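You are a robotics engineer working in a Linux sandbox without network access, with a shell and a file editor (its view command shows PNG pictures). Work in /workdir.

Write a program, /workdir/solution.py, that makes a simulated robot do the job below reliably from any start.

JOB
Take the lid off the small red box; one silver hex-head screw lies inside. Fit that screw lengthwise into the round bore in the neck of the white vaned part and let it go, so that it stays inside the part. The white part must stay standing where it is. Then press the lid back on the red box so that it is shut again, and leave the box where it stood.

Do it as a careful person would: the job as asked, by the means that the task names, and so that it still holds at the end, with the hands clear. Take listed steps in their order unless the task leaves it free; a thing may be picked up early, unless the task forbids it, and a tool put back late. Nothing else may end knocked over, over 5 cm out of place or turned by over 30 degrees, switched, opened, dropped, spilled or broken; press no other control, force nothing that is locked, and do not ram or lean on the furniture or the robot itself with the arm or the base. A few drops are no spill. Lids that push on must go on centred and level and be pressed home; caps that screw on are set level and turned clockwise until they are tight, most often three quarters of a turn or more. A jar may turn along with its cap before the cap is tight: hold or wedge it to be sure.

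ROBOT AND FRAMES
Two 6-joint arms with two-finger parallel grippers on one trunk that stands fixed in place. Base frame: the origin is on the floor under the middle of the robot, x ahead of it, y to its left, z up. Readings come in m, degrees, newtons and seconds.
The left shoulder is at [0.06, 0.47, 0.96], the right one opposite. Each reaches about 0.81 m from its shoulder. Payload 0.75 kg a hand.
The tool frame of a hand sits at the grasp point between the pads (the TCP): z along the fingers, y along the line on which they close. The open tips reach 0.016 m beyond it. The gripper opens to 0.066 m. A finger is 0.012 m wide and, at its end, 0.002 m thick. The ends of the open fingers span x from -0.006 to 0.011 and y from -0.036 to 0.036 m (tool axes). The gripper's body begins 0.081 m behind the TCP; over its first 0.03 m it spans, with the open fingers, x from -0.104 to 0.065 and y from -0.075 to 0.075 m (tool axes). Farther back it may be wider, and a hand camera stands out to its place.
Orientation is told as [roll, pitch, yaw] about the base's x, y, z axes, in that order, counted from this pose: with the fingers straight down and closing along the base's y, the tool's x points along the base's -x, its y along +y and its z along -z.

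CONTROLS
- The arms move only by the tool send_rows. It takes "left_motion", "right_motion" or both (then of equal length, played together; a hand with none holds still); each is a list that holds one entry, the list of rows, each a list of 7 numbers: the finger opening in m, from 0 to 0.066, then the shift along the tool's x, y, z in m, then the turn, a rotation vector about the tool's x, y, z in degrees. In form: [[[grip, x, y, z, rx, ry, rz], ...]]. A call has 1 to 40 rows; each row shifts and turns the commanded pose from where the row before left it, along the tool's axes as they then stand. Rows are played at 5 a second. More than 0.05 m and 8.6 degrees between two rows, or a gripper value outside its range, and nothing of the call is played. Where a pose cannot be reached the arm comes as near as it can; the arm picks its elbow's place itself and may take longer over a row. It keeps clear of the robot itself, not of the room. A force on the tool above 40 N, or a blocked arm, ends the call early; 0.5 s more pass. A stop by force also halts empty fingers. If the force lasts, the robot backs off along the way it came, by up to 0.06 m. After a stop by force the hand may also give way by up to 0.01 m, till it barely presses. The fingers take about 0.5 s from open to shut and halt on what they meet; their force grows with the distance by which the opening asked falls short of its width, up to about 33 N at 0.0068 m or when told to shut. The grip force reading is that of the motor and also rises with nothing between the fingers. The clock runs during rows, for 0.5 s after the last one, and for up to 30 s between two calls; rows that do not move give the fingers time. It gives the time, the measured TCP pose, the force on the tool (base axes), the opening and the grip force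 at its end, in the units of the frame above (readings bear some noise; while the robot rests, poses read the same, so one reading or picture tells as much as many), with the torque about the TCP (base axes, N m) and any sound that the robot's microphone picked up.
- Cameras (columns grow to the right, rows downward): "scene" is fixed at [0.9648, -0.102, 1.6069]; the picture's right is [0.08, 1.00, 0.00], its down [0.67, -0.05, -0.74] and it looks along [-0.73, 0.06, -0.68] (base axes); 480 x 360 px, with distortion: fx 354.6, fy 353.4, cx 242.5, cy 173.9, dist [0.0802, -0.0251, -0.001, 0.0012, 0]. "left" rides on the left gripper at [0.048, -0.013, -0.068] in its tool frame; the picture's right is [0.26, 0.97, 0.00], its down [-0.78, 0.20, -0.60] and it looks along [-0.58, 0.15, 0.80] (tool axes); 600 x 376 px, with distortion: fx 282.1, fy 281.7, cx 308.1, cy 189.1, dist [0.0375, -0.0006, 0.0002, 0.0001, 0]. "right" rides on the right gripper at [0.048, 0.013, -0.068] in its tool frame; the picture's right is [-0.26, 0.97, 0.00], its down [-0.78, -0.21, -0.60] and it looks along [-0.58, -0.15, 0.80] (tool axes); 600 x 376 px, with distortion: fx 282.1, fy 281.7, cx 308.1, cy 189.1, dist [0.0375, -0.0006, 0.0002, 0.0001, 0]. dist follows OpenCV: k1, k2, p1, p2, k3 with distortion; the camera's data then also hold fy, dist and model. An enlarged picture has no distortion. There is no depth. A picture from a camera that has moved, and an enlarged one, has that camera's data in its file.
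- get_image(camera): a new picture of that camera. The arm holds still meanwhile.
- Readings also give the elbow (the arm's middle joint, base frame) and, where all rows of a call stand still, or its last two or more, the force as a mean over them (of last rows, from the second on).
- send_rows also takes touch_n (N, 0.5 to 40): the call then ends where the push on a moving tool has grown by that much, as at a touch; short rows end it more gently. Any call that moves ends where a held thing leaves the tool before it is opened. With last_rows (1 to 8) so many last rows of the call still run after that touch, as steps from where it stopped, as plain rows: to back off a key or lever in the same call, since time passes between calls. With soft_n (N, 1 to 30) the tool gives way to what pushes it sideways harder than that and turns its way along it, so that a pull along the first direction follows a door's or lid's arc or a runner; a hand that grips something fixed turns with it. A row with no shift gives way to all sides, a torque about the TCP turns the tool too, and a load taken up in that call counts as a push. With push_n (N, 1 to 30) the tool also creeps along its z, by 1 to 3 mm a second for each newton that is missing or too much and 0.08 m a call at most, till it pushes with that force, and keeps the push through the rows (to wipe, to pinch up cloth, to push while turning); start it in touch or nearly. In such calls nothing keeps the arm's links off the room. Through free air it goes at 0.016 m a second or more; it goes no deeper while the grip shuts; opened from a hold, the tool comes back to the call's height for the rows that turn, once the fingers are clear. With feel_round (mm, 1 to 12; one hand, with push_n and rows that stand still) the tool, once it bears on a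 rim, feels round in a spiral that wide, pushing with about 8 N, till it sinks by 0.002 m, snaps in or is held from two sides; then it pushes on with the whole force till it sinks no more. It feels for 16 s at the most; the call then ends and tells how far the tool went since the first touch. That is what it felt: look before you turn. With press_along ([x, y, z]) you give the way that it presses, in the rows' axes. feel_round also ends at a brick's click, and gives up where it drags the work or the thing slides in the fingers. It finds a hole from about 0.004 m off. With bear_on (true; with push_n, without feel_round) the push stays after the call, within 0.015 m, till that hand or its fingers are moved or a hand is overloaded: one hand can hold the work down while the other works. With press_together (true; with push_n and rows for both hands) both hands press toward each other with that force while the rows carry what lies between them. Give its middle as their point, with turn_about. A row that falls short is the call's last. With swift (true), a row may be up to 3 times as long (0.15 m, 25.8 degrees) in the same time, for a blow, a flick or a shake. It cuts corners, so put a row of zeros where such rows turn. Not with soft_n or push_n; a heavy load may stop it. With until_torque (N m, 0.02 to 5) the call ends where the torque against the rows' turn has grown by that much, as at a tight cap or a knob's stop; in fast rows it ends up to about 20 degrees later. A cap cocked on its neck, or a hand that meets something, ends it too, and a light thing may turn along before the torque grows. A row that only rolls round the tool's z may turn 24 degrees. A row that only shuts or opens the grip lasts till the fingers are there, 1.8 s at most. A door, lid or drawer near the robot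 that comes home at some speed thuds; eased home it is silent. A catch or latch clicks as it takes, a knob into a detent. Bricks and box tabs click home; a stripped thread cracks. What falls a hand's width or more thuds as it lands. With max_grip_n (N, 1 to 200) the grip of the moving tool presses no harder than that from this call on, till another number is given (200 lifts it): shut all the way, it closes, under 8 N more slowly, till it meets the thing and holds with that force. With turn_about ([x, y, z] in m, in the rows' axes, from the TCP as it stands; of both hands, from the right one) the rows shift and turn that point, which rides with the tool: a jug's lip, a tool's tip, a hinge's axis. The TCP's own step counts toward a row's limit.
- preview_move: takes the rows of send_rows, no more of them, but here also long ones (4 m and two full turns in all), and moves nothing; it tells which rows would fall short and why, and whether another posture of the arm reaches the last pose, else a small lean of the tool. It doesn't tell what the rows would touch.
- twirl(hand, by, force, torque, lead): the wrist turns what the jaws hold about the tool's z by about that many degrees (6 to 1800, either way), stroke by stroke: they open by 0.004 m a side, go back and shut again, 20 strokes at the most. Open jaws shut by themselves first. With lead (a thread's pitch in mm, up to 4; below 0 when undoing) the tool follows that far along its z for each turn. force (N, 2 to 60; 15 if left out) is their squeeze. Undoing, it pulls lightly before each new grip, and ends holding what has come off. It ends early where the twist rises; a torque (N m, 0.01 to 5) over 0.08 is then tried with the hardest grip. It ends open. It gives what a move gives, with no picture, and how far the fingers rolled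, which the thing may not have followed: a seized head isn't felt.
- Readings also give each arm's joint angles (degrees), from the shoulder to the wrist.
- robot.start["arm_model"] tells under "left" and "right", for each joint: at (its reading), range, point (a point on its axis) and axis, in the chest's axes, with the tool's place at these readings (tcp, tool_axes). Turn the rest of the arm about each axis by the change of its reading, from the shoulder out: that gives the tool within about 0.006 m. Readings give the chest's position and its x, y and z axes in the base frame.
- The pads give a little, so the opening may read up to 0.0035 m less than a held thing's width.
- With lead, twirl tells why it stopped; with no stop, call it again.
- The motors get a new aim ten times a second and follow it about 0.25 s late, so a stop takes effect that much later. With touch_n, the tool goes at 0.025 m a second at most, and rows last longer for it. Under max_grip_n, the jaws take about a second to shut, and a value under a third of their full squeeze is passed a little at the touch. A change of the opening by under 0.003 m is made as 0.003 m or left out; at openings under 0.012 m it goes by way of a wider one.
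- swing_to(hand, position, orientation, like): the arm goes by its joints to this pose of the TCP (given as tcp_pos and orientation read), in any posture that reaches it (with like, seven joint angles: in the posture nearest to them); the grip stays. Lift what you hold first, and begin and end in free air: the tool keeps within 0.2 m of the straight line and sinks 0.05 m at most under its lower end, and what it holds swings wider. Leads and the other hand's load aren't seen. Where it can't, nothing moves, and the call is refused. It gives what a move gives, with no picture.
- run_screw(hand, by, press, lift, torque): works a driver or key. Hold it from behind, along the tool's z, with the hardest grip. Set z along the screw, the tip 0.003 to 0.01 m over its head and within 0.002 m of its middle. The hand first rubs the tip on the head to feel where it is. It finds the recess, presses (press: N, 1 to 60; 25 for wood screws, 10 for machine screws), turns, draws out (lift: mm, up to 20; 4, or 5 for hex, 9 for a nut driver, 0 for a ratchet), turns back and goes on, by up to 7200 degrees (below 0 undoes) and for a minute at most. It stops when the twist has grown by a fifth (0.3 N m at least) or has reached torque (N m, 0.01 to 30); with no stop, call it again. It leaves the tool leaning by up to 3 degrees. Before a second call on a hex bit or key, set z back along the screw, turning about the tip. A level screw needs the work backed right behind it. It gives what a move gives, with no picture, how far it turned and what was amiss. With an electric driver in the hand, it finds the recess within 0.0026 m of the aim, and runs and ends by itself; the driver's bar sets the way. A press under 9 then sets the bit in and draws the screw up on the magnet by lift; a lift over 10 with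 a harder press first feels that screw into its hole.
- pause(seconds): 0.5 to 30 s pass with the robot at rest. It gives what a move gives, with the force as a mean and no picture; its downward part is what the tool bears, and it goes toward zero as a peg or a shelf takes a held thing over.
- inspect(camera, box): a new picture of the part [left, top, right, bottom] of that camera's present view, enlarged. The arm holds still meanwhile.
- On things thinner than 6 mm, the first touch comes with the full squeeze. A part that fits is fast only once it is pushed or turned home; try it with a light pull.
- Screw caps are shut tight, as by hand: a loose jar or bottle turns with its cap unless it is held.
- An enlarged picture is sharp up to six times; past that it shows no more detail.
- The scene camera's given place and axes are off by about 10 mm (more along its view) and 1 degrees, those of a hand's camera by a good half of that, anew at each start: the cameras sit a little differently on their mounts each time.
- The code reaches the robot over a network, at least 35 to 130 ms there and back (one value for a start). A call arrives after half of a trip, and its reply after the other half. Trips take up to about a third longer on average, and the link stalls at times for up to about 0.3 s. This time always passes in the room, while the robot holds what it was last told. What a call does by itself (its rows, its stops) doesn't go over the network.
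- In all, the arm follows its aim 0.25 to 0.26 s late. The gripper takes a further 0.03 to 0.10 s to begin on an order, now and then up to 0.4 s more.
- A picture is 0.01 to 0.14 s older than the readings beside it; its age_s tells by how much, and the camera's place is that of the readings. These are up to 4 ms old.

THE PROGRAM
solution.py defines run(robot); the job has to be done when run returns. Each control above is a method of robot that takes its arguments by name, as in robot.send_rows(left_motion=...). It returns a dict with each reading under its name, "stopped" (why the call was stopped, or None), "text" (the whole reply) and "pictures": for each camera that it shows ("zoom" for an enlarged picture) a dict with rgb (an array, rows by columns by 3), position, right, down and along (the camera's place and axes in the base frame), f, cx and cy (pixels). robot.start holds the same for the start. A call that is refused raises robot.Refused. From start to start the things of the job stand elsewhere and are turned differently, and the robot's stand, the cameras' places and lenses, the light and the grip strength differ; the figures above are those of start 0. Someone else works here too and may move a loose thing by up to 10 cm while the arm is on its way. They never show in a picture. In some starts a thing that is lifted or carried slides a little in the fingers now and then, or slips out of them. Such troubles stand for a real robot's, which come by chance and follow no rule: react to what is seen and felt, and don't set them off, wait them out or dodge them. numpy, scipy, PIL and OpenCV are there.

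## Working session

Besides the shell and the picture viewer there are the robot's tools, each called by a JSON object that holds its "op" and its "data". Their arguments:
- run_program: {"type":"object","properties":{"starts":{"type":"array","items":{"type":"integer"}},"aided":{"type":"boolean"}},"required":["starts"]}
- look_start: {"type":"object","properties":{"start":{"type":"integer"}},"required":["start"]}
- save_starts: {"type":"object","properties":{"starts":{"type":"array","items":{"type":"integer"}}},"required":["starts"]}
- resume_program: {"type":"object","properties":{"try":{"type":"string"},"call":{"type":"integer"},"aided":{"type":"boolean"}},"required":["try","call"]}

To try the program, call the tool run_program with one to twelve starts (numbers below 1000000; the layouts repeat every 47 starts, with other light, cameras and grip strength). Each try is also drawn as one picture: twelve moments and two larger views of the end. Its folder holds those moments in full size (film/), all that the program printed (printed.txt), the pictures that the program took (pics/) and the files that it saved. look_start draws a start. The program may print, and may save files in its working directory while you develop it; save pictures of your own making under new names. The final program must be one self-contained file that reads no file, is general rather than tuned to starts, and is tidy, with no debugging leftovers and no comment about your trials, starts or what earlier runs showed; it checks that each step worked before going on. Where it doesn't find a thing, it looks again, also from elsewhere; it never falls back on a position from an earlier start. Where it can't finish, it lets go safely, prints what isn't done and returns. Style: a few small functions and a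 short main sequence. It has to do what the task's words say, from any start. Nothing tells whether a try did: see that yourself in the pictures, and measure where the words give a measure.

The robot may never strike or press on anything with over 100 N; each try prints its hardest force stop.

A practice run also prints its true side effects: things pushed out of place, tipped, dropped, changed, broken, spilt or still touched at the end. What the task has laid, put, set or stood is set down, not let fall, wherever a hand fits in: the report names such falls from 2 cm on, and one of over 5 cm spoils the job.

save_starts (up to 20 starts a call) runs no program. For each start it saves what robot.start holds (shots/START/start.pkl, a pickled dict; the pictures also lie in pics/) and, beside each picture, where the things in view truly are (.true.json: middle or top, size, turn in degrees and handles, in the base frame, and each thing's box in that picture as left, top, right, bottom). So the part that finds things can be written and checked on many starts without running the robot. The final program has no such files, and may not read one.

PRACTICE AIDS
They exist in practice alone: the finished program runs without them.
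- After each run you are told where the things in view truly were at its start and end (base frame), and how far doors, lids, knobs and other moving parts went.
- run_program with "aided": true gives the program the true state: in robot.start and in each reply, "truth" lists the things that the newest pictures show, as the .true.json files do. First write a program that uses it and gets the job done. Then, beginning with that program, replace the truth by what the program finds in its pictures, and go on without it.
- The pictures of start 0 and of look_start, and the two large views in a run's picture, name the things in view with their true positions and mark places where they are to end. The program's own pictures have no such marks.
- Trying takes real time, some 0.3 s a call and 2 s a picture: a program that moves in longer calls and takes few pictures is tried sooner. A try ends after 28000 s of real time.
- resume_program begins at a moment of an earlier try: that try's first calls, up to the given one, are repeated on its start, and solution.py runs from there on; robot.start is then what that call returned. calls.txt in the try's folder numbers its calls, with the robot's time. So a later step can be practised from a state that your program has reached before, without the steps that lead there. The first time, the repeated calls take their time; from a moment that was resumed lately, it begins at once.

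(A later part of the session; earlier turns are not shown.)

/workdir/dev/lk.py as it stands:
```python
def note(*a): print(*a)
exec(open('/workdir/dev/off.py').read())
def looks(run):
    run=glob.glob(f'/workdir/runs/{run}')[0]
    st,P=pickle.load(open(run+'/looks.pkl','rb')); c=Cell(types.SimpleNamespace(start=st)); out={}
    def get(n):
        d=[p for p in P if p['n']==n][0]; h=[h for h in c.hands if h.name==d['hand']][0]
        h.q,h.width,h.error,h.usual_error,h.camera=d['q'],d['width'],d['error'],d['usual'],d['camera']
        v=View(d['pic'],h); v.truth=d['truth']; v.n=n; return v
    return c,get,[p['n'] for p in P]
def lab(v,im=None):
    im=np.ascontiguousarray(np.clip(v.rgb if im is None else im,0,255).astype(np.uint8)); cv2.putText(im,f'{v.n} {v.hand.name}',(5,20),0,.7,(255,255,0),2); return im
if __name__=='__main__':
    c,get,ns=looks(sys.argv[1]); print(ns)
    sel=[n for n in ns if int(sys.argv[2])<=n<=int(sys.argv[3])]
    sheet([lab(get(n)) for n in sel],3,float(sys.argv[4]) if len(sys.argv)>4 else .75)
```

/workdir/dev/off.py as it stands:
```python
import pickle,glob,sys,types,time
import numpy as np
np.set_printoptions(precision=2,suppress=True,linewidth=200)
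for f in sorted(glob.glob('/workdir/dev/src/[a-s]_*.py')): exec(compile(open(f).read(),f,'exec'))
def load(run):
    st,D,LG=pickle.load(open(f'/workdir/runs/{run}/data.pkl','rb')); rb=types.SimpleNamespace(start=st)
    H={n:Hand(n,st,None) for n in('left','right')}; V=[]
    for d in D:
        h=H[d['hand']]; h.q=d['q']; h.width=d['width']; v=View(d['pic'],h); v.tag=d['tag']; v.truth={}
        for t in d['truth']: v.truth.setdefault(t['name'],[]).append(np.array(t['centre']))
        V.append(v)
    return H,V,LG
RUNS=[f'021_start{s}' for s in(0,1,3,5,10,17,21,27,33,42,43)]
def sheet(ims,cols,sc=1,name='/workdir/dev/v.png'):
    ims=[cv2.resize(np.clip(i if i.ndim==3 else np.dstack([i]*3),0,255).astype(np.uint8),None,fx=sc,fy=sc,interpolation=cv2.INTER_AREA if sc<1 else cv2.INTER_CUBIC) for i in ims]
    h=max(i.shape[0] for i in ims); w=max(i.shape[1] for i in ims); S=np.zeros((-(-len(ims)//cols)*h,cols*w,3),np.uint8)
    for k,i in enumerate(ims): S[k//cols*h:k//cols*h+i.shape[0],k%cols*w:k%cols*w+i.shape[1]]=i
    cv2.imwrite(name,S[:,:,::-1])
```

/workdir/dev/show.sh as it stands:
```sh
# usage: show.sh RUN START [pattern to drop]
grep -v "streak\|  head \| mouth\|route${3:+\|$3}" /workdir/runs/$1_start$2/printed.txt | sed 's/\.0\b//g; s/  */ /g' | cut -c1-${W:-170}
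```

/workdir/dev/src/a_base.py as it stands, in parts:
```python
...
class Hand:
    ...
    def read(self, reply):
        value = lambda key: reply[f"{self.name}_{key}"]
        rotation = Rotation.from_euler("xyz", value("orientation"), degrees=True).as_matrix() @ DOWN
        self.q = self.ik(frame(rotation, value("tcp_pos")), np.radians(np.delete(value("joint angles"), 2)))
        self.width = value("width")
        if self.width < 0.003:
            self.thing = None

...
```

{"op": "run_program", "data": {"starts": [0,1,3,6,20,27], "aided": true}}

```text
start 0: the program ran to its end; ended at 398 s after 164 calls; force stops 0; side effects: none; picture: runs/109_start0/film.png
truly, at the start (base frame, m): parts box middle [0.43, 0.073, 0.802], turned -90.0 degrees; calibration master middle [0.367, 0.327, 0.86], turned 79.0 degrees; parts box lid middle [0.43, 0.073, 0.835], turned -90.0 degrees; wing nut middle [0.37, 0.423, 0.79], turned -90.0 degrees
truly, at the end (base frame, m): parts box middle [0.433, 0.082, 0.802], turned -90.0 degrees; boxed bolt middle [0.37, 0.322, 0.945], turned 124.0 degrees; calibration master middle [0.367, 0.327, 0.86], turned 79.0 degrees; wing nut middle [0.37, 0.423, 0.79], turned -90.0 degrees; parts box lid middle [0.433, 0.082, 0.835], turned -90.0 degrees
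 W(367.0 327.0 860.0 y79 t0)
116   gripped screw 0.0083 B(434.0 82.0 802.0 y-89 t0) L(513.0 224.0 790.0 y-60 t0) S(444.0 95.0 793.0 y-94 t58) W(367.0 327.0 860.0 y79 t0)
119    mouth [365.9 327.2 939.4] 0.69 0.71
121    mouth [365.6 327.4 941.7] 0.66 0.46
124   over bore 0.008 B(434.0 82.0 802.0 y-89 t0) L(513.0 224.0 790.0 y-60 t0) S(368.0 325.0 980.0 y-35 t87) W(367.0 327.0 860.0 y79 t0)
126   in bore 0.0083 [-0.1 -0.4 -2.1] B(434.0 82.0 802.0 y-89 t0) L(513.0 224.0 790.0 y-60 t0) S(368.0 325.0 958.0 y-32 t88) W(367.0 327.0 860.0 y79 t0)
128   released 0.014 B(434.0 82.0 802.0 y-89 t0) L(513.0 224.0 790.0 y-60 t0) S(368.0 321.0 953.0 y-87 t81) W(367.0 327.0 860.0 y79 t0)
129   released 0.0172 B(434.0 82.0 802.0 y-89 t0) L(513.0 224.0 790.0 y-60 t0) S(366.0 331.0 951.0 y148 t96) W(367.0 327.0 860.0 y79 t0)
130   released 0.0263 B(434.0 82.0 802.0 y-89 t0) L(513.0 224.0 790.0 y-60 t0) S(364.0 335.0 951.0 y144 t97) W(367.0 327.0 860.0 y79 t0)
134    mouth [364.8 325.5 942.8] 0.48 0.46
134    clutter [402, 223, 100, 13]
134 done fit_screw B(434.0 82.0 802.0 y-89 t0) L(513.0 224.0 790.0 y-60 t0) S(370.0 322.0 945.0 y124 t172) W(367.0 327.0 860.0 y79 t0)
136   located box left [-2.3 -0.5] 0.2 [-0.1  0.2  0.2  0.7  0.1 -0. ] ('off', array([-6.8, -1.5]))
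138    mouth [365.8 325.7 938.1] 0.26 0.48
138     route left 4
140   located lid left [1.1 0.4] 0.1 [-0.   0.1  0.1  0.3  0.1 -0. ] ('off', array([-3.3, -2.4]))
147   gripped lid 0.0488 B(434.0 82.0 802.0 y-89 t0) L(513.0 225.0 790.0 y-60 t0) S~(370.0 322.0 945.0 y124 t172) W(367.0 327.0 860.0 y79 t0)
148     route left 2
150 held lid [ 1.5  0.1 -0.3] [-0.2  0.1  0.1] [0.1 0.1 0.1]
153   over box [-2.8  2.1  3.4] B(434.0 82.0 802.0 y-89 t0) L(430.0 84.0 840.0 y-89 t0) S~(370.0 3
155   press 5 B(433.0 81.0 802.0 y-89 t0) L(433.0 80.0 836.0 y-90 t0) S~(370.0 3
   TEXT 156 heard: snap
156   press 9 B(433.0 81.0 802.0 y-90 t0) L(433.0 81.0 835.0 y-90 t0) S~(370.0 3
159 done put_lid_on B(433.0 82.0 802.0 y-90 t0) L(433.0 82.0 835.0 y-90 t0) S~(370.0 322.0 945.0 y124 t172) W(367.0 327.0 860.0 y79 t0)
161   located box left [ 0.5 -1. ] -0.4 [-0.1  0.   0.1  0.6  0.1  0. ] ('off', array([-5.3, -2.5]))
161 done put_box_back B(433.0 82.0 802.0 y-90 t0) L(433.0 82.0 835.0 y-90 t0) S~(370.0 322.0 945.0 y124 t172) W(367.0 327.0 860.0 y79 t0)
162     route left 2
164 done clear_hands B(433.0 82.0 802.0 y-90 t0) L(433.0 82.0 835.0 y-90 t0) S~(370.0 322.0 945.0 y124 t172) W(367.0 327.0 860.0 y79 t0)
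cpu 16 sim 398.2 calls 164

start 1: the program ran to its end; ended at 344 s after 157 calls; force stops 0; side effects: none; picture: runs/109_start1/film.png
truly, at the start (base frame, m): parts box middle [0.38, -0.11, 0.802], turned -90.0 degrees; calibration master middle [0.433, 0.131, 0.86], turned 160.0 degrees; parts box lid middle [0.38, -0.11, 0.835], turned -90.0 degrees; wing nut middle [0.32, 0.24, 0.79], turned -90.0 degrees; swirler casting middle [0.56, -0.135, 0.86], turned 170.0 degrees; swirler casting middle [0.57, 0.005, 0.86], turned -170.0 degrees
truly, at the end (base frame, m): parts box middle [0.382, -0.107, 0.802], turned -90.0 degrees; calibration master middle [0.433, 0.131, 0.86], turned 160.0 degrees; wing nut middle [0.32, 0.24, 0.79], turned -90.0 degrees; parts box lid middle [0.382, -0.107, 0.835], turned -90.0 degrees
e 0.0085 [ 1.9 -1.4 -0.5] B(387.0 -115.0 802.0 y-88 t0) L(385.0 -268.0 790.0 y-89 t0) S(435.0 131.0 959.0 y88 t91) W(433.0 131.0 860.0 y160 t0)
105   released 0.0173 B(387.0 -115.0 802.0 y-88 t0) L(385.0 -268.0 790.0 y-89 t0) S(435.0 131.0 948.0 y122 t90) W(433.0 131.0 860.0 y160 t0)
106   released 0.0173 B(387.0 -115.0 802.0 y-88 t0) L(385.0 -268.0 790.0 y-89 t0) S(435.0 130.0 948.0 y127 t90) W(433.0 131.0 860.0 y160 t0)
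107   released 0.0265 B(387.0 -115.0 802.0 y-88 t0) L(385.0 -268.0 790.0 y-89 t0) S(435.0 126.0 835.0 y-70 t84) W(433.0 131.0 860.0 y160 t0)
112    mouth [437.5 127.9 942.2] 0.68 0.46
112    clutter [8, 0, 0, 0]
112 done fit_screw B(387.0 -115.0 802.0 y-88 t0) L(385.0 -268.0 790.0 y-89 t0) S~(435.0 126.0 835.0 y-70 t84) W(433.0 131.0 860.0 y160 t0)
114   located box right [1.1 0.1] -0.5 [ 0.   0.1  0.1 -0.1 -0.1 -0. ] ('off', array([ 1.9, -4.4]))
116   located lid right [ 0.5 -0.3] -0.2 [-0.  -0.2 -0.  -0.   0.3  0. ] ('off', array([ 0.3, -4.8]))
121   gripped lid 0.049 B(387.0 -115.0 802.0 y-88 t0) L(385.0 -270.0 790.0 y-89 t0) S~(435.0 126.0 835.0 y-70 t84) W(433.0 131.0 860.0 y160 t0)
122     route right 2
124 held lid [-0.1  0.  -4.4] [-0.2  0.1 -0.1] [0.1 0.1 0.2]
127   over box [-1.1 -0.2  3.6] B(387.0 -115.0 802.0 y-88 t0) L(386.0 -116.0 841.0 y-88 t0) S~(435
129   press 5 B(388.0 -116.0 802.0 y-88 t0) L(388.0 -117.0 836.0 y-88 t0) S~(435
130   press 9 B(388.0 -117.0 802.0 y-88 t0) L(387.0 -117.0 836.0 y-88 t0) S~(435
   TEXT 131 heard: snap
131   press 13 B(387.0 -118.0 802.0 y-88 t0) L(387.0 -118.0 835.0 y-88 t0) S~(435
134 done put_lid_on B(388.0 -118.0 802.0 y-88 t0) L(388.0 -118.0 835.0 y-88 t0) S~(435.0 126.0 835.0 y-70 t84) W(433.0 131.0 860.0 y160 t0)
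136   located box right [ 0.  -6.2] 0.4 [-0.  -0.1  0.1 -0.6  0.6  0. ] ('off', array([ 0.9, -7.6]))
136 carry right [-6.8 12.5] -3
138   located box right [-0.5 -0.1] -0.4 [-0.  -0.   0.1 -0.4  0.6 -0. ] ('off', array([ 0.4, -7.7]))
145   gripped lid 0.049 B(388.0 -118.0 803.0 y-88 t0) L(388.0 -118.0 836.0 y-88 t0) S~(435.0 126.0 835.0 y-70 t84) W(433.0 131.0 860.0 y160 t0)
154   located box right [2.3 2. ] 0.1 [ 0.1 -0.1  0.  -0.3  0.1  0. ] ('off', array([ 2.4, -4.1]))
154 done put_box_back B(382.0 -107.0 802.0 y-90 t0) L(382.0 -107.0 835.0 y-90 t0) S~(435.0 126.0 835.0 y-70 t84) W(433.0 131.0 860.0 y160 t0)
157 done clear_hands B(382.0 -107.0 802.0 y-90 t0) L(382.0 -107.0 835.0 y-90 t0) S~(435.0 126.0 835.0 y-70 t84) W(433.0 131.0 860.0 y160 t0)
cpu 10 sim 343.9 calls 157

start 3: the program ran to its end; ended at 431 s after 195 calls; force stops 0; side effects: none; picture: runs/109_start3/film.png
truly, at the start (base frame, m): parts box middle [0.48, -0.289, 0.802], turned -90.0 degrees; calibration master middle [0.512, 0.006, 0.86], turned -34.0 degrees; parts box lid middle [0.48, -0.289, 0.835], turned -90.0 degrees; green data cable middle [0.654, 0.291, 1.241]; grey trigger cable middle [0.654, 0.282, 1.27]; data plug middle [0.65, 0.226, 1.226], turned -120.0 degrees; trigger plug middle [0.659, 0.231, 1.268], turned -120.0 degrees
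truly, at the end (base frame, m): parts box middle [0.48, -0.288, 0.802], turned -90.0 degrees; calibration master middle [0.512, 0.006, 0.86], turned -34.0 degrees; parts box lid middle [0.48, -0.288, 0.835], turned -90.0 degrees; green data cable middle [0.654, 0.291, 1.241]; data plug middle [0.65, 0.226, 1.226], turned -120.0 degrees; grey trigger cable middle [0.654, 0.282, 1.27]; trigger plug middle [0.659, 0.231, 1.268], turned -120.0 degrees; camera box data socket middle [0.679, 0.209, 1.226], slid to -0.0 (shut 0.0, open 0.0)
truly, parts that move: camera box data socket slides from 0 (shut) to 0 (open) mm: -0 at the start, -0 to -0 on the way, -0 at the end; camera box trigger socket slides from 0 (shut) to 0 (open) mm: 0 at the start, 0 to 0 on the way, 0 at the end
-290.0 790.0 y-100 t0) S(513.0 9.0 982.0 y4 t87) W(512.0 6.0 860.0 y-34 t0)
144   in bore 0.0086 [ 0.6  0.4 -2.3] B(427.0 -224.0 802.0 y-66 t0) L(540.0 -290.0 790.0 y-100 t0) S(513.0 9.0 960.0 y5 t88) W(512.0 6.0 860.0 y-34 t0)
146   released 0.0179 B(427.0 -224.0 802.0 y-66 t0) L(540.0 -290.0 790.0 y-100 t0) S(514.0 8.0 951.0 y-5 t86) W(512.0 6.0 860.0 y-34 t0)
147   released 0.0186 B(427.0 -224.0 802.0 y-66 t0) L(540.0 -290.0 790.0 y-100 t0) S(514.0 8.0 951.0 y-4 t86) W(512.0 6.0 860.0 y-34 t0)
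148   released 0.0266 B(427.0 -224.0 802.0 y-66 t0) L(540.0 -290.0 790.0 y-100 t0) S(512.0 10.0 835.0 y99 t90) W(512.0 6.0 860.0 y-34 t0)
152    mouth [514.3   3.3 942.9] 0.36 0.49
152    clutter [9, 1, 0, 0]
152 done fit_screw B(427.0 -224.0 802.0 y-66 t0) L(540.0 -290.0 790.0 y-100 t0) S~(512.0 10.0 835.0 y107 t89) W(512.0 6.0 860.0 y-34 t0)
155   located box right [ 0.9 -0.9] 0.0 [-0.   0.   0.1  0.   0.6 -0. ] ('off', array([-2.2, -7. ]))
157   located lid right [ 4.5 -0.6] 0.2 [-0.   0.2  0.  -0.2 -0.3  0. ] ('off', array([ 3.3, -5.2]))
164   gripped lid 0.049 B(427.0 -224.0 802.0 y-66 t0) L(539.0 -291.0 791.0 y-100 t1) S~(512.0 10.0 835.0 y107 t89) W(512.0 6.0 860.0 y-34 t0)
165     route right 2
167 held lid [-2.1 -0.  -1.2] [-0.2 -0.5  0.2] [0.1 0.1 0.2]
168   over box [ 0.4 -0.5  4.8] B(427.0 -224.0 802.0 y-66 t0) L(426.0 -225.0 841.0 y-66 t1) S~(512
170   press 5 B(426.0 -225.0 802.0 y-66 t0) L(426.0 -225.0 836.0 y-66 t0) S~(512
   TEXT 171 heard: snap
171   press 9 B(425.0 -225.0 802.0 y-66 t0) L(425.0 -225.0 835.0 y-66 t0) S~(512
174 done put_lid_on B(425.0 -225.0 802.0 y-66 t0) L(425.0 -225.0 835.0 y-66 t0) S~(512.0 10.0 835.0 y107 t89) W(512.0 6.0 860.0 y-34 t0)
176   located box right [0.5 0.5] 0.4 [ 0.   0.1  0.1 -0.1  0.2  0. ] ('off', array([ 0.3, -5.5]))
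176 carry right [ 53.4 -63.4] -24
178   located box right [-0.7 -0.4] -0.1 [-0.   0.   0.1 -0.   0.3  0. ] ('off', array([-0.4, -5.9]))
184   gripped lid 0.049 B(426.0 -225.0 803.0 y-66 t0) L(426.0 -225.0 836.0 y-66 t0) S~(512.0 10.0 835.0 y107 t89) W(512.0 6.0 860.0 y-34 t0)
192   located box right [-0.   0.1] 0.0 [ 0.   0.   0.1 -0.1  0.3  0. ] ('off', array([-1.4, -5.8]))
192 done put_box_back B(480.0 -288.0 802.0 y-90 t0) L(480.0 -288.0 835.0 y-90 t0) S~(512.0 10.0 835.0 y107 t89) W(512.0 6.0 860.0 y-34 t0)
194     route right 2
195 done clear_hands B(480.0 -288.0 802.0 y-90 t0) L(480.0 -288.0 835.0 y-90 t0) S~(512.0 10.0 835.0 y107 t89) W(512.0 6.0 860.0 y-34 t0)
cpu 21 sim 431.3 calls 195

start 6: the program ran to its end; ended at 432 s after 187 calls; force stops 0; side effects: none; picture: runs/109_start6/film.png
truly, at the start (base frame, m): parts box middle [0.43, -0.024, 0.802], turned -90.0 degrees; calibration master middle [0.465, 0.121, 0.86], turned -125.0 degrees; parts box lid middle [0.43, -0.024, 0.835], turned -90.0 degrees; data plug middle [0.6, 0.176, 1.226], turned -120.0 degrees; green data cable middle [0.604, 0.241, 1.241]; wing nut middle [0.37, 0.326, 0.79], turned -90.0 degrees; swirler casting middle [0.62, -0.095, 0.86], turned -170.0 degrees
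truly, at the end (base frame, m): parts box middle [0.427, -0.025, 0.802], turned -90.0 degrees; calibration master middle [0.465, 0.121, 0.86], turned -125.0 degrees; green data cable middle [0.604, 0.241, 1.241]; data plug middle [0.6, 0.176, 1.226], turned -120.0 degrees
truly, parts that move: spray can button slides from 0 (shut) to 4 (open) mm: -0 at the start, -0 to -0 on the way, -0 at the end
 [ 0.5 -0.3 -3.9] B(449.0 -35.0 802.0 y-66 t0) L(363.0 -129.0 790.0 y-71 t0) S(466.0 124.0 952.0 y-81 t94) W(465.0 121.0 860.0 y-125 t0)
130   released 0.0125 B(449.0 -35.0 802.0 y-66 t0) L(363.0 -129.0 790.0 y-71 t0) S(467.0 119.0 835.0 y-52 t90) W(465.0 121.0 860.0 y-125 t0)
131   released 0.0174 B(449.0 -35.0 802.0 y-66 t0) L(363.0 -129.0 790.0 y-71 t0) S(466.0 117.0 834.0 y-102 t94) W(465.0 121.0 860.0 y-125 t0)
132   released 0.0255 B(449.0 -35.0 802.0 y-66 t0) L(363.0 -129.0 790.0 y-71 t0) S(466.0 117.0 834.0 y-102 t94) W(465.0 121.0 860.0 y-125 t0)
136    mouth [467.2 124.  936.8] 0.61 0.51
136    clutter [20, 2, 0, 0]
136 done fit_screw B(449.0 -35.0 802.0 y-66 t0) L(363.0 -129.0 790.0 y-71 t0) S~(466.0 117.0 834.0 y-102 t94) W(465.0 121.0 860.0 y-125 t0)
139    mouth [468.1 123.7 936.1] 0.69 0.63
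141   located box right [ 1.7 -1.4] -0.4 [-0.1 -0.1 -0.  -0.   0.1 -0. ] ('off', array([ 4. , -0.7]))
143   located lid right [6.3 4.4] -0.3 [-0.1 -0.2 -0.1 -0.2 -0.2  0. ] ('off', array([6.2, 2.7]))
150   gripped lid 0.049 B(449.0 -35.0 802.0 y-66 t0) L(361.0 -128.0 790.0 y-71 t0) S~(466.0 117.0 834.0 y-102 t94) W(465.0 121.0 860.0 y-125 t0)
151     route right 2
154 held lid [-6.  -0.1 -8.8] [ 0.2 -1.   0.1] [0.1 0.1 0.2]
157   over box [-0.9 -1.2  4.5] B(449.0 -36.0 802.0 y-65 t0) L(448.0 -36.0 842.0 y-66 t0) S~(466.0
159   press 5 B(448.0 -35.0 802.0 y-65 t0) L(448.0 -35.0 836.0 y-65 t0) S~(466.0
   TEXT 160 heard: snap
160   press 9 B(447.0 -37.0 802.0 y-65 t0) L(447.0 -37.0 835.0 y-65 t0) S~(466.0
163 done put_lid_on B(447.0 -37.0 802.0 y-65 t0) L(447.0 -37.0 835.0 y-65 t0) S~(466.0 117.0 834.0 y-102 t94) W(465.0 121.0 860.0 y-125 t0)
165   located box right [-1.4 -1.4] 0.7 [-0.1 -0.2 -0.  -0.1  0.2 -0. ] ('off', array([ 4.6, -0.1]))
165 carry right [-19.1  12.9] -25
167    mouth [468.  123.2 937.5] 0.71 0.66
169   located box right [0.8 1.1] -0.2 [-0.1 -0.2 -0.1 -0.  -0.   0. ] ('off', array([5.4, 1. ]))
175   gripped lid 0.049 B(448.0 -37.0 805.0 y-65 t0) L(448.0 -37.0 838.0 y-65 t0) S~(466.0 117.0 834.0 y-102 t94) W(465.0 121.0 860.0 y-125 t0)
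184   located box right [-3.2 -0.2] 0.1 [-0.1 -0.3 -0.   0.2  0.2  0. ] ('off', array([2.3, 0.6]))
184 done put_box_back B(427.0 -25.0 802.0 y-90 t0) L(427.0 -25.0 835.0 y-90 t0) S~(466.0 117.0 834.0 y-102 t94) W(465.0 121.0 860.0 y-125 t0)
187 done clear_hands B(427.0 -25.0 802.0 y-90 t0) L~(427.0 -25.0 835.0 y-90 t0) S~(466.0 117.0 834.0 y-102 t94) W(465.0 121.0 860.0 y-125 t0)
cpu 20 sim 432.2 calls 187

start 20: the program ran to its end; ended at 452 s after 176 calls; force stops 0; side effects: none; picture: runs/109_start20/film.png
truly, at the start (base frame, m): parts box middle [0.38, -0.098, 0.802], turned -90.0 degrees; calibration master middle [0.377, 0.101, 0.86], turned 51.0 degrees; parts box lid middle [0.38, -0.098, 0.835], turned -90.0 degrees; data plug middle [0.55, 0.276, 1.226], turned -120.0 degrees; camera box data socket middle [0.579, 0.259, 1.226], slid to -0.0 (shut 0.0, open 0.0); trigger plug middle [0.559, 0.281, 1.268], turned -120.0 degrees; wing nut middle [0.32, 0.252, 0.79], turned -90.0 degrees; camera box trigger socket middle [0.587, 0.265, 1.268], slid to 0.0 (shut 0.0, open 0.0); green data cable middle [0.554, 0.341, 1.241]; swirler casting middle [0.57, 0.005, 0.86], turned -170.0 degrees; grey trigger cable middle [0.554, 0.332, 1.27]; swirler casting middle [0.56, -0.135, 0.86], turned 170.0 degrees
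truly, at the end (base frame, m): parts box middle [0.378, -0.097, 0.802], turned -90.0 degrees; calibration master middle [0.377, 0.101, 0.86], turned 51.0 degrees; green data cable middle [0.554, 0.341, 1.241]; data plug middle [0.55, 0.276, 1.226], turned -120.0 degrees; grey trigger cable middle [0.554, 0.332, 1.27]; trigger plug middle [0.559, 0.281, 1.268], turned -120.0 degrees; camera box data socket middle [0.579, 0.259, 1.226], slid to -0.0 (shut 0.0, open 0.0); camera box trigger socket middle [0.587, 0.265, 1.268], slid to 0.0 (shut 0.0, open 0.0); parts box lid middle [0.378, -0.097, 0.835], turned -90.0 degrees
truly, parts that move: camera box data socket slides from 0 (shut) to 0 (open) mm: -0 at the start, -0 to -0 on the way, -0 at the end; camera box trigger socket slides from 0 (shut) to 0 (open) mm: 0 at the start, 0 to 0 on the way, 0 at the end
1  0.1 -0.6  0.3 -0.2] ('off', array([0.6, 1.2]))
take_lid_off: the box is not where it was
121      B(388.0 -96.0 802.0 y-129 t0) L(388.0 -96.0 835.0 y-129 t0) W(377.0 101.0 860.0 y51 t0)
124 done clear_hands B(388.0 -96.0 802.0 y-129 t0) L(388.0 -96.0 835.0 y-129 t0) W(377.0 101.0 860.0 y51 t0)
124 plan left [ 28.3  29.3 133.5 -56.3 -59.6 105.2] 70
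126    mouth [378.2  97.9 938.1] 0.46 0.82
130   located box left [-0.1 -0.5] -0.2 [ 0.1 -0.1  0.1 -0.7  0.2 -0.2] ('off', array([0.6, 0.7]))
take_lid_off: the box is not where it was
130      B(388.0 -96.0 802.0 y-129 t0) L(388.0 -96.0 835.0 y-129 t0) W(377.0 101.0 860.0 y51 t0)
133 done clear_hands B(388.0 -96.0 802.0 y-129 t0) L(388.0 -96.0 835.0 y-129 t0) W(377.0 101.0 860.0 y51 t0)
133 plan left [ 28.3  29.2 133.7 -56.  -59.6 105. ] 70
135    mouth [378.2  97.4 938.3] 0.44 0.88
139   located box left [ 1.6 -1.6] -0.1 [ 0.1  0.   0.  -0.8 -0.1 -0.2] ('off', array([ 2.1, -0.9]))
take_lid_off: the box is not where it was
139      B(388.0 -96.0 802.0 y-129 t0) L(388.0 -96.0 835.0 y-129 t0) W(377.0 101.0 860.0 y51 t0)
142 done clear_hands B(388.0 -96.0 802.0 y-129 t0) L(388.0 -96.0 835.0 y-129 t0) W(377.0 101.0 860.0 y51 t0)
142 plan left [ 27.9  29.3 133.6 -56.4 -59.6 105.1] 70
144    mouth [378.4  97.9 937.9] 0.45 0.85
148   located box left [-2.1  0.2] 0.4 [ 0.1 -0.   0.  -0.5  0.  -0.2] ('off', array([-0. , -0.7]))
take_lid_off: the box is not where it was
148      B(388.0 -96.0 802.0 y-129 t0) L(388.0 -96.0 835.0 y-129 t0) W(377.0 101.0 860.0 y51 t0)
151 done clear_hands B(388.0 -96.0 802.0 y-129 t0) L(388.0 -96.0 835.0 y-129 t0) W(377.0 101.0 860.0 y51 t0)
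Not done: take_lid_off
151 done put_lid_on B(388.0 -96.0 802.0 y-129 t0) L(388.0 -96.0 835.0 y-129 t0) W(377.0 101.0 860.0 y51 t0)
153   located box right [-2.3 -2.4] 0.4 [ 0.1 -0.1 -0.   0.2  0.1  0. ] ('off', array([-2.3, -3. ]))
153 carry right [-8.9 -2.1] 39
155    mouth [379.1  98.5 937.9] 0.31 0.84
157   located box right [-0.1 -0.9] 0.0 [ 0.1 -0.1  0.   0.2  0.2 -0. ] ('off', array([-2.4, -4. ]))
164   gripped lid 0.0488 B(388.0 -96.0 803.0 y-129 t0) L(388.0 -96.0 836.0 y-129 t0) W(377.0 101.0 860.0 y51 t0)
173   located box right [-1.3  1.3] -0.1 [-0.  -0.1  0.   0.5  0.2  0. ] ('off', array([-2.5, -2.8]))
173 done put_box_back B(378.0 -97.0 802.0 y-90 t0) L(378.0 -97.0 835.0 y-90 t0) W(377.0 101.0 860.0 y51 t0)
176 done clear_hands B(378.0 -97.0 802.0 y-90 t0) L(378.0 -97.0 835.0 y-90 t0) W(377.0 101.0 860.0 y51 t0)
cpu 32 sim 452.1 calls 176

start 27: the program ran to its end; ended at 531 s after 177 calls; force stops 0; side effects: red box was pushed out of place; picture: runs/109_start27/film.png
truly, at the start (base frame, m): parts box middle [0.545, -0.05, 0.802], turned -90.0 degrees; calibration master middle [0.43, 0.162, 0.86], turned 73.0 degrees; parts box lid middle [0.545, -0.05, 0.835], turned -90.0 degrees; data plug middle [0.65, 0.276, 1.226], turned -120.0 degrees
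truly, at the end (base frame, m): parts box middle [0.512, -0.048, 0.802], turned -10.0 degrees; calibration master middle [0.427, 0.077, 0.86], turned 73.0 degrees; green data cable middle [0.654, 0.341, 1.241]; data plug middle [0.65, 0.276, 1.226], turned -120.0 degrees; grey trigger cable middle [0.654, 0.332, 1.27]; trigger plug middle [0.659, 0.281, 1.268], turned -120.0 degrees
truly, parts that move: camera box data socket slides from 0 (shut) to 0 (open) mm: -0 at the start, -0 to -0 on the way, -0 at the end
 0.1  0.2] ('off', array([-0.9,  2.8]))
put_box_back: the box is not where it was
130      B(512.0 -48.0 802.0 y-10 t0) L(512.0 -48.0 835.0 y-10 t0) W(427.0 77.0 860.0 y73 t0)
133 done clear_hands B(512.0 -48.0 802.0 y-10 t0) L~(512.0 -48.0 835.0 y-10 t0) W(427.0 77.0 860.0 y73 t0)
137   located box right [-0.7  1.4] -0.1 [-0.   0.   0.1  0.8  0.   0.2] ('off', array([-1.5,  4.2]))
put_box_back: the box is not where it was
137      B(512.0 -48.0 802.0 y-10 t0) L(512.0 -48.0 835.0 y-10 t0) W(427.0 77.0 860.0 y73 t0)
140 done clear_hands B(512.0 -48.0 802.0 y-10 t0) L~(512.0 -48.0 835.0 y-10 t0) W(427.0 77.0 860.0 y73 t0)
144   located box right [ 0.3 -2.4] 0.2 [-0.1 -0.   0.1  0.5  0.3  0.2] ('off', array([-1.2,  1.8]))
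put_box_back: the box is not where it was
144      B(512.0 -48.0 802.0 y-10 t0) L(512.0 -48.0 835.0 y-10 t0) W(427.0 77.0 860.0 y73 t0)
147 done clear_hands B(512.0 -48.0 802.0 y-10 t0) L~(512.0 -48.0 835.0 y-10 t0) W(427.0 77.0 860.0 y73 t0)
151   located box right [0.3 0.3] 0.1 [-0.  -0.   0.1  0.5  0.1  0.1] ('off', array([-0.9,  2.2]))
put_box_back: the box is not where it was
151      B(512.0 -48.0 802.0 y-10 t0) L(512.0 -48.0 835.0 y-10 t0) W(427.0 77.0 860.0 y73 t0)
154 done clear_hands B(512.0 -48.0 802.0 y-10 t0) L~(512.0 -48.0 835.0 y-10 t0) W(427.0 77.0 860.0 y73 t0)
158   located box right [-0.8  1. ] -0.2 [0.  0.  0.1 0.6 0.1 0.2] ('off', array([-1.7,  3.2]))
put_box_back: the box is not where it was
158      B(512.0 -48.0 802.0 y-10 t0) L(512.0 -48.0 835.0 y-10 t0) W(427.0 77.0 860.0 y73 t0)
161 done clear_hands B(512.0 -48.0 802.0 y-10 t0) L~(512.0 -48.0 835.0 y-10 t0) W(427.0 77.0 860.0 y73 t0)
165   located box right [ 0.4 -1.6] -0.1 [-0.1 -0.   0.1  0.6  0.2  0.2] ('off', array([-1.3,  1.6]))
put_box_back: the box is not where it was
165      B(512.0 -48.0 802.0 y-10 t0) L(512.0 -48.0 835.0 y-10 t0) W(427.0 77.0 860.0 y73 t0)
168 done clear_hands B(512.0 -48.0 802.0 y-10 t0) L~(512.0 -48.0 835.0 y-10 t0) W(427.0 77.0 860.0 y73 t0)
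172   located box right [-0.4  1.9] -0.0 [-0.  -0.   0.1  0.7  0.1  0.2] ('off', array([-1.6,  3.5]))
put_box_back: the box is not where it was
172      B(512.0 -48.0 802.0 y-10 t0) L(512.0 -48.0 835.0 y-10 t0) W(427.0 77.0 860.0 y73 t0)
175 done clear_hands B(512.0 -48.0 802.0 y-10 t0) L~(512.0 -48.0 835.0 y-10 t0) W(427.0 77.0 860.0 y73 t0)
Not done: put_box_back
177 done clear_hands B(512.0 -48.0 802.0 y-10 t0) L~(512.0 -48.0 835.0 y-10 t0) W(427.0 77.0 860.0 y73 t0)
cpu 74 sim 530.5 calls 177
```

```bash
cd /workdir; W=150 bash dev/show.sh 109 0 | sed -n 1,60p; echo; W=130 bash dev/show.sh 109 20 | head -40; echo;  W=130 bash dev/show.sh 109 27 | head -50
```

```text
 46 calibrated 10 1.32 [ 1.1 -0.3 -0.1 -1.8 0.3 2.4] [-1.9 0.1 -0.5 3.4 3.9 0.4]
 46 done survey B(430 73 802 y-90 t0) L(430 73 835 y-90 t0) W(367 327 860 y79 t0)
 46 plan left [ 37.8 46.6 89.6 -76. -49.4 135.5] 70
 48 located box left [-3.9 0.5] 0.3 [-0.1 -0. 0.1 0.5 0.3 -0. ] ('off', array([-5.5, -0.6]))
 53 gripped lid 0.0488 B(430 73 803 y-90 t0) L(430 73 835 y-90 t0) W(367 327 860 y79 t0)
 56 located box right [3.9 2.2] 0 [-0.1 0.3 -0.1 0.1 -0.3 -0.3] ('off', array([-1.6, 0.6]))
 62 pry from B(432 73 811 y-90 t0) L(432 73 844 y-90 t0) W(367 327 860 y79 t0)
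 63 pry 5 0 4 [ 0.9 -1.8 0.8] B(433 74 811 y-90 t0) L(433 74 844 y-90 t0) W(367 
 64 pry 8 0 4 [ 3.3 -3.1 2.7] B(435 76 812 y-90 t0) L(435 76 844 y-90 t0) W(367 
 TEXT 65 heard: pop
 65 pry 9 0 4 [12.2 1.2 6.9] B(436 81 802 y-90 t0) L(432 74 845 y-90 t0) W(367 
 68 lifted B(436 81 802 y-90 t0) L(431 72 874 y-90 t1) W(367 327 860 y79 t0)
 73 laid lid [ 80. 140.] B(436 81 802 y-90 t0) L(513 224 790 y-60 t0) W(367 327 860 y79 t0)
 76 done take_lid_off B(436 81 802 y-90 t0) L(513 224 790 y-60 t0) W(367 327 860 y79 t0)
 78 screw True [-0.5 16.1] -0 B(436 81 802 y-90 t0) L(513 224 790 y-60 t0) S(436 97 793 y-90 t0) W(367 327 860 y79 t0)
 83 located box left [ 2. -2.] -0.3 [-0. 0.3 0. 0.6 -0.2 0. ] ('off', array([-4.1, -2.2]))
 90 at screw left 0.0064209268033759434 -0.14 [ 0.3 0.6 -1. ] B(436 81 802 y-90 t0) L(513 224 790 y-60 t0) S(436 97 793 y-90 t0) W(367 327 860 y79 t0)
 92 gripped screw 0.0085 B(436 81 802 y-90 t0) L(513 224 790 y-60 t0) S(435 96 793 y-90 t1) W(367 327 860 y79 t0)
 TEXT 93 stopped in row 6 (left hand): the held thing left the tool; the commanded pose is now the measured one
fit_screw: stopped in row 6 (left hand): the held thing left the tool; the commanded pose is now the measured one
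 93 B(436 81 802 y-90 t0) L(513 224 790 y-60 t0) S(447 94 792 y-94 t60) W(367 327 860 y79 t0)
100 done clear_hands B(436 81 802 y-90 t0) L(513 224 790 y-60 t0) S(447 94 792 y-94 t60) W(367 327 860 y79 t0)
102 screw True [ 8.7 13. ] -7.5 B(436 81 802 y-90 t0) L(513 224 790 y-60 t0) S(447 94 792 y-94 t60) W(367 327 860 y79 t0)
107 located box left [ 0.4 -0. ] -0.4 [-0.1 0.2 0.1 0.7 0.1 0. ] ('off', array([-6.5, -0. ]))
114 at screw left 0.005 0 [-1.2 -0.2 -1.7] B(437 81 802 y-90 t0) L(513 224 790 y-60 t0) S(448 94 792 y-94 t60) W(367 327 860 y79 t0)
116 gripped screw 0.0083 B(434 82 802 y-89 t0) L(513 224 790 y-60 t0) S(444 95 793 y-94 t58) W(367 327 860 y79 t0)
124 over bore 0.008 B(434 82 802 y-89 t0) L(513 224 790 y-60 t0) S(368 325 980 y-35 t87) W(367 327 860 y79 t0)
126 in bore 0.0083 [-0.1 -0.4 -2.1] B(434 82 802 y-89 t0) L(513 224 790 y-60 t0) S(368 325 958 y-32 t88) W(367 327 860 y79 t0)
128 released 0.014 B(434 82 802 y-89 t0) L(513 224 790 y-60 t0) S(368 321 953 y-87 t81) W(367 327 860 y79 t0)
129 released 0.0172 B(434 82 802 y-89 t0) L(513 224 790 y-60 t0) S(366 331 951 y148 t96) W(367 327 860 y79 t0)
130 released 0.0263 B(434 82 802 y-89 t0) L(513 224 790 y-60 t0) S(364 335 951 y144 t97) W(367 327 860 y79 t0)
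134 clutter [402, 223, 100, 13]
134 done fit_screw B(434 82 802 y-89 t0) L(513 224 790 y-60 t0) S(370 322 945 y124 t172) W(367 327 860 y79 t0)
136 located box left [-2.3 -0.5] 0.2 [-0.1 0.2 0.2 0.7 0.1 -0. ] ('off', array([-6.8, -1.5]))
140 located lid left [1.1 0.4] 0.1 [-0. 0.1 0.1 0.3 0.1 -0. ] ('off', array([-3.3, -2.4]))
147 gripped lid 0.0488 B(434 82 802 y-89 t0) L(513 225 790 y-60 t0) S~(370 322 945 y124 t172) W(367 327 860 y79 t0)
150 held lid [ 1.5 0.1 -0.3] [-0.2 0.1 0.1] [0.1 0.1 0.1]
153 over box [-2.8 2.1 3.4] B(434 82 802 y-89 t0) L(430 84 840 y-89 t0) S~(370 3
155 press 5 B(433 81 802 y-89 t0) L(433 80 836 y-90 t0) S~(370 3
 TEXT 156 heard: snap
156 press 9 B(433 81 802 y-90 t0) L(433 81 835 y-90 t0) S~(370 3
159 done put_lid_on B(433 82 802 y-90 t0) L(433 82 835 y-90 t0) S~(370 322 945 y124 t172) W(367 327 860 y79 t0)
161 located box left [ 0.5 -1. ] -0.4 [-0.1 0. 0.1 0.6 0.1 0. ] ('off', array([-5.3, -2.5]))
161 done put_box_back B(433 82 802 y-90 t0) L(433 82 835 y-90 t0) S~(370 322 945 y124 t172) W(367 327 860 y79 t0)
164 done clear_hands B(433 82 802 y-90 t0) L(433 82 835 y-90 t0) S~(370 322 945 y124 t172) W(367 327 860 y79 t0)
cpu 16 sim 398.2 calls 164

 44 calibrated 10 1.77 [-0.1 0.1 -0.4 1.6 -0.6 4. ] [-0.5 -0.2 0.4 -0.3 0.9 1.9]
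 44 done survey B(380 -98 802 y-90 t0) L(380 -98 835 y-90 t0) W(377 101 860 y51 t0)
 44 carry right [0. 0.] -20
 48 located box right [-2.8 -0. ] -0 [ 0.1 -0.1 0. 0.5 0.2 -0. ] ('off', array([-3.2, -3.1]))
 55 gripped lid 0.0488 B(379 -97 803 y-90 t0) L(378 -97 836 y-90 t0) W(377 101 860 y51 t0)
 62 caution 0.6 the two hands cannot both reach the box
 62 caution 0.3 the two hands cannot both reach the box
take_lid_off: the two hands cannot both reach the box
 62 B(383 -98 802 y-110 t0) L(383 -98 835 y-110 t0) W(377 101 860 y51 t0)
 65 done clear_hands B(383 -98 802 y-110 t0) L(383 -98 835 y-110 t0) W(377 101 860 y51 t0)
 65 plan left [ 29.7 27.7 138.8 -44.1 -60. -80.1] 70
 70 located box left [1.2 5. ] 0.6 [-0. -0.3 0.1 0.7 0.9 -0.1] ('off', array([-2.3, 1.9]))
 77 gripped lid 0.0488 B(386 -96 803 y-110 t0) L(386 -96 835 y-110 t0) W(377 101 860 y51 t0)
 85 located box right [ 4.8 -3.8] 0.3 [-0.1 0.2 0.6 0.4 -0.1 -2.4] ('off', array([-1.4, -3.9]))
take_lid_off: the box is not where it was
 85 B(387 -96 804 y-110 t0) L(387 -95 837 y-110 t0) W(377 101 860 y51 t0)
 94 done clear_hands B(387 -96 802 y-110 t0) L(387 -96 835 y-110 t0) W(377 101 860 y51 t0)
 94 carry right [0. 0.] -20
 98 located box right [ 0. -0.1] -1.3 [ 0. -0.1 0. 0.2 0.1 -0. ] ('off', array([-1.4, -4. ]))
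105 gripped lid 0.0488 B(387 -97 803 y-111 t0) L(387 -97 836 y-111 t0) W(377 101 860 y51 t0)
112 caution 0.6 the two hands cannot both reach the box
112 caution 0.3 the two hands cannot both reach the box
take_lid_off: the two hands cannot both reach the box
112 B(388 -96 802 y-129 t0) L(388 -96 835 y-129 t0) W(377 101 860 y51 t0)
115 done clear_hands B(388 -96 802 y-129 t0) L(388 -96 835 y-129 t0) W(377 101 860 y51 t0)
115 plan left [ 27.4 29.1 134.2 -57.5 -60.2 104.9] 70
121 located box left [3.1 5.1] -0.5 [ 0. -0.1 0.1 -0.6 0.3 -0.2] ('off', array([0.6, 1.2]))
take_lid_off: the box is not where it was
121 B(388 -96 802 y-129 t0) L(388 -96 835 y-129 t0) W(377 101 860 y51 t0)
124 done clear_hands B(388 -96 802 y-129 t0) L(388 -96 835 y-129 t0) W(377 101 860 y51 t0)
124 plan left [ 28.3 29.3 133.5 -56.3 -59.6 105.2] 70
130 located box left [-0.1 -0.5] -0.2 [ 0.1 -0.1 0.1 -0.7 0.2 -0.2] ('off', array([0.6, 0.7]))
take_lid_off: the box is not where it was
130 B(388 -96 802 y-129 t0) L(388 -96 835 y-129 t0) W(377 101 860 y51 t0)
133 done clear_hands B(388 -96 802 y-129 t0) L(388 -96 835 y-129 t0) W(377 101 860 y51 t0)
133 plan left [ 28.3 29.2 133.7 -56. -59.6 105. ] 70
139 located box left [ 1.6 -1.6] -0.1 [ 0.1 0. 0. -0.8 -0.1 -0.2] ('off', array([ 2.1, -0.9]))
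take_lid_off: the box is not where it was
139 B(388 -96 802 y-129 t0) L(388 -96 835 y-129 t0) W(377 101 860 y51 t0)
142 done clear_hands B(388 -96 802 y-129 t0) L(388 -96 835 y-129 t0) W(377 101 860 y51 t0)

 44 calibrated 9 1.08 [-2. -0.2 0.2 4.6 0.3 -1.9] [-0.2 -0.1 -0. 0.7 -0.4 -1.5]
 44 done survey B(545 -50 802 y-90 t0) L~(545 -50 835 y-90 t0) W(427 77 860 y73 t0)
 44 carry right [-90. 0.] 0
take_lid_off: the white part has been moved
 47 B(545 -50 802 y-90 t0) L(545 -50 835 y-90 t0) W(427 77 860 y73 t0)
 51 done clear_hands B(545 -50 802 y-90 t0) L~(545 -50 835 y-90 t0) W(427 77 860 y73 t0)
 51 carry right [-60. -30.] 60
 57 located box right [-4.6 -1.7] -0.4 [-0.1 -0.1 0.1 0.4 0.4 0.1] ('off', array([-1.3, 0.4]))
take_lid_off: the box is not where it was
 57 B(545 -50 802 y-90 t0) L(545 -50 835 y-90 t0) W(427 77 860 y73 t0)
 60 done clear_hands B(545 -50 802 y-90 t0) L~(545 -50 835 y-90 t0) W(427 77 860 y73 t0)
 60 carry right [-30. -30.] 60
 66 located box right [0.2 2.5] -0.5 [-0.1 0. 0.1 0.7 0.1 0.2] ('off', array([-1.1, 2.9]))
take_lid_off: the box is not where it was
 66 B(545 -50 802 y-90 t0) L(545 -50 835 y-90 t0) W(427 77 860 y73 t0)
 69 done clear_hands B(545 -50 802 y-90 t0) L~(545 -50 835 y-90 t0) W(427 77 860 y73 t0)
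 69 carry right [-30. 0.] 80
 73 located box right [ 3.9 -3.1] 0.5 [-0.1 -0. 0.1 0.1 0.1 -0. ] ('off', array([ 2.8, -0.3]))
 80 gripped lid 0.0488 B(546 -50 803 y-89 t0) L(546 -50 836 y-89 t0) W(427 77 860 y73 t0)
 87 plan right [ 68.4 60.6 56.3 -74.6 64.8 41.7] 66
 93 located box right [-2.5 0.9] -0.1 [-0.1 -0. 0.1 0.5 0.2 0.2] ('off', array([-0.6, 1.8]))
take_lid_off: the box is not where it was
 93 B(512 -48 802 y-10 t0) L(512 -48 835 y-10 t0) W(427 77 860 y73 t0)
 96 done clear_hands B(512 -48 802 y-10 t0) L~(512 -48 835 y-10 t0) W(427 77 860 y73 t0)
 96 plan right [ 68.6 60.1 57.3 -74.8 64.8 42.3] 66
103 located box right [0.4 0.6] 0.2 [-0. 0. 0.1 0.4 0. 0.1] ('off', array([-0.2, 2.4]))
take_lid_off: the box is not where it was
103 B(512 -48 802 y-10 t0) L(512 -48 835 y-10 t0) W(427 77 860 y73 t0)
106 done clear_hands B(512 -48 802 y-10 t0) L~(512 -48 835 y-10 t0) W(427 77 860 y73 t0)
106 plan right [ 68.5 60.2 57.1 -74.7 64.9 42.2] 66
113 located box right [-1.6 0.7] -0.5 [-0. -0. 0.1 0.8 0.1 0.2] ('off', array([-1.8, 3.1]))
take_lid_off: the box is not where it was
113 B(512 -48 802 y-10 t0) L(512 -48 835 y-10 t0) W(427 77 860 y73 t0)
116 done clear_hands B(512 -48 802 y-10 t0) L~(512 -48 835 y-10 t0) W(427 77 860 y73 t0)
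116 plan right [ 69.4 61.9 56.6 -79.1 66.5 23.2] 70
123 located box right [-0.1 2.1] 0.1 [ 0. 0.1 0.1 0.9 -0. 0.2] ('off', array([-1.9, 5.3]))
take_lid_off: the box is not where it was
123 B(512 -48 802 y-10 t0) L(512 -48 835 y-10 t0) W(427 77 860 y73 t0)
126 done clear_hands B(512 -48 802 y-10 t0) L~(512 -48 835 y-10 t0) W(427 77 860 y73 t0)
Not done: take_lid_off
126 done put_lid_on B(512 -48 802 y-10 t0) L~(512 -48 835 y-10 t0) W(427 77 860 y73 t0)
130 located box right [ 1. -2.5] 0.1 [-0.1 0. 0.1 0.6 0.1 0.2] ('off', array([-0.9, 2.8]))
put_box_back: the box is not where it was
130 B(512 -48 802 y-10 t0) L(512 -48 835 y-10 t0) W(427 77 860 y73 t0)
133 done clear_hands B(512 -48 802 y-10 t0) L~(512 -48 835 y-10 t0) W(427 77 860 y73 t0)
137 located box right [-0.7 1.4] -0.1 [-0. 0. 0.1 0.8 0. 0.2] ('off', array([-1.5, 4.2]))
put_box_back: the box is not where it was
137 B(512 -48 802 y-10 t0) L(512 -48 835 y-10 t0) W(427 77 860 y73 t0)
140 done clear_hands B(512 -48 802 y-10 t0) L~(512 -48 835 y-10 t0) W(427 77 860 y73 t0)
144 located box right [ 0.3 -2.4] 0.2 [-0.1 -0. 0.1 0.5 0.3 0.2] ('off', array([-1.2, 1.8]))
```

```bash
cd /workdir && cat > /tmp/a.py <<'E'
exec(open('/workdir/dev/lk.py').read().split("if __name__")[0])
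ims=[]
for run,ns in (('109_start0',(121,134,138)),('109_start20',(128,130)),('109_start27',(135,))):
    c,get,al=looks(run); print(al)
    ims+=[lab(get(n)) for n in ns]
sheet(ims,3,1)
E
python3 /tmp/a.py
```

```text
[4, 6, 8, 11, 13, 15, 18, 21, 24, 27, 30, 33, 35, 38, 41, 44, 48, 56, 78, 81, 83, 102, 105, 107, 119, 121, 134, 136, 138, 140, 150, 161]
[4, 6, 8, 11, 13, 15, 18, 20, 23, 26, 28, 31, 33, 36, 39, 42, 46, 48, 68, 70, 80, 83, 85, 96, 98, 117, 119, 121, 126, 128, 130, 135, 137, 139, 144, 146, 148, 153, 155, 157, 173]
[4, 6, 8, 11, 13, 15, 18, 20, 23, 25, 27, 31, 34, 37, 40, 43, 47, 53, 55, 57, 62, 64, 66, 71, 73, 89, 91, 93, 99, 101, 103, 109, 111, 113, 119, 121, 123, 128, 130, 135, 137, 142, 144, 149, 151, 156, 158, 163, 165, 170, 172]
```

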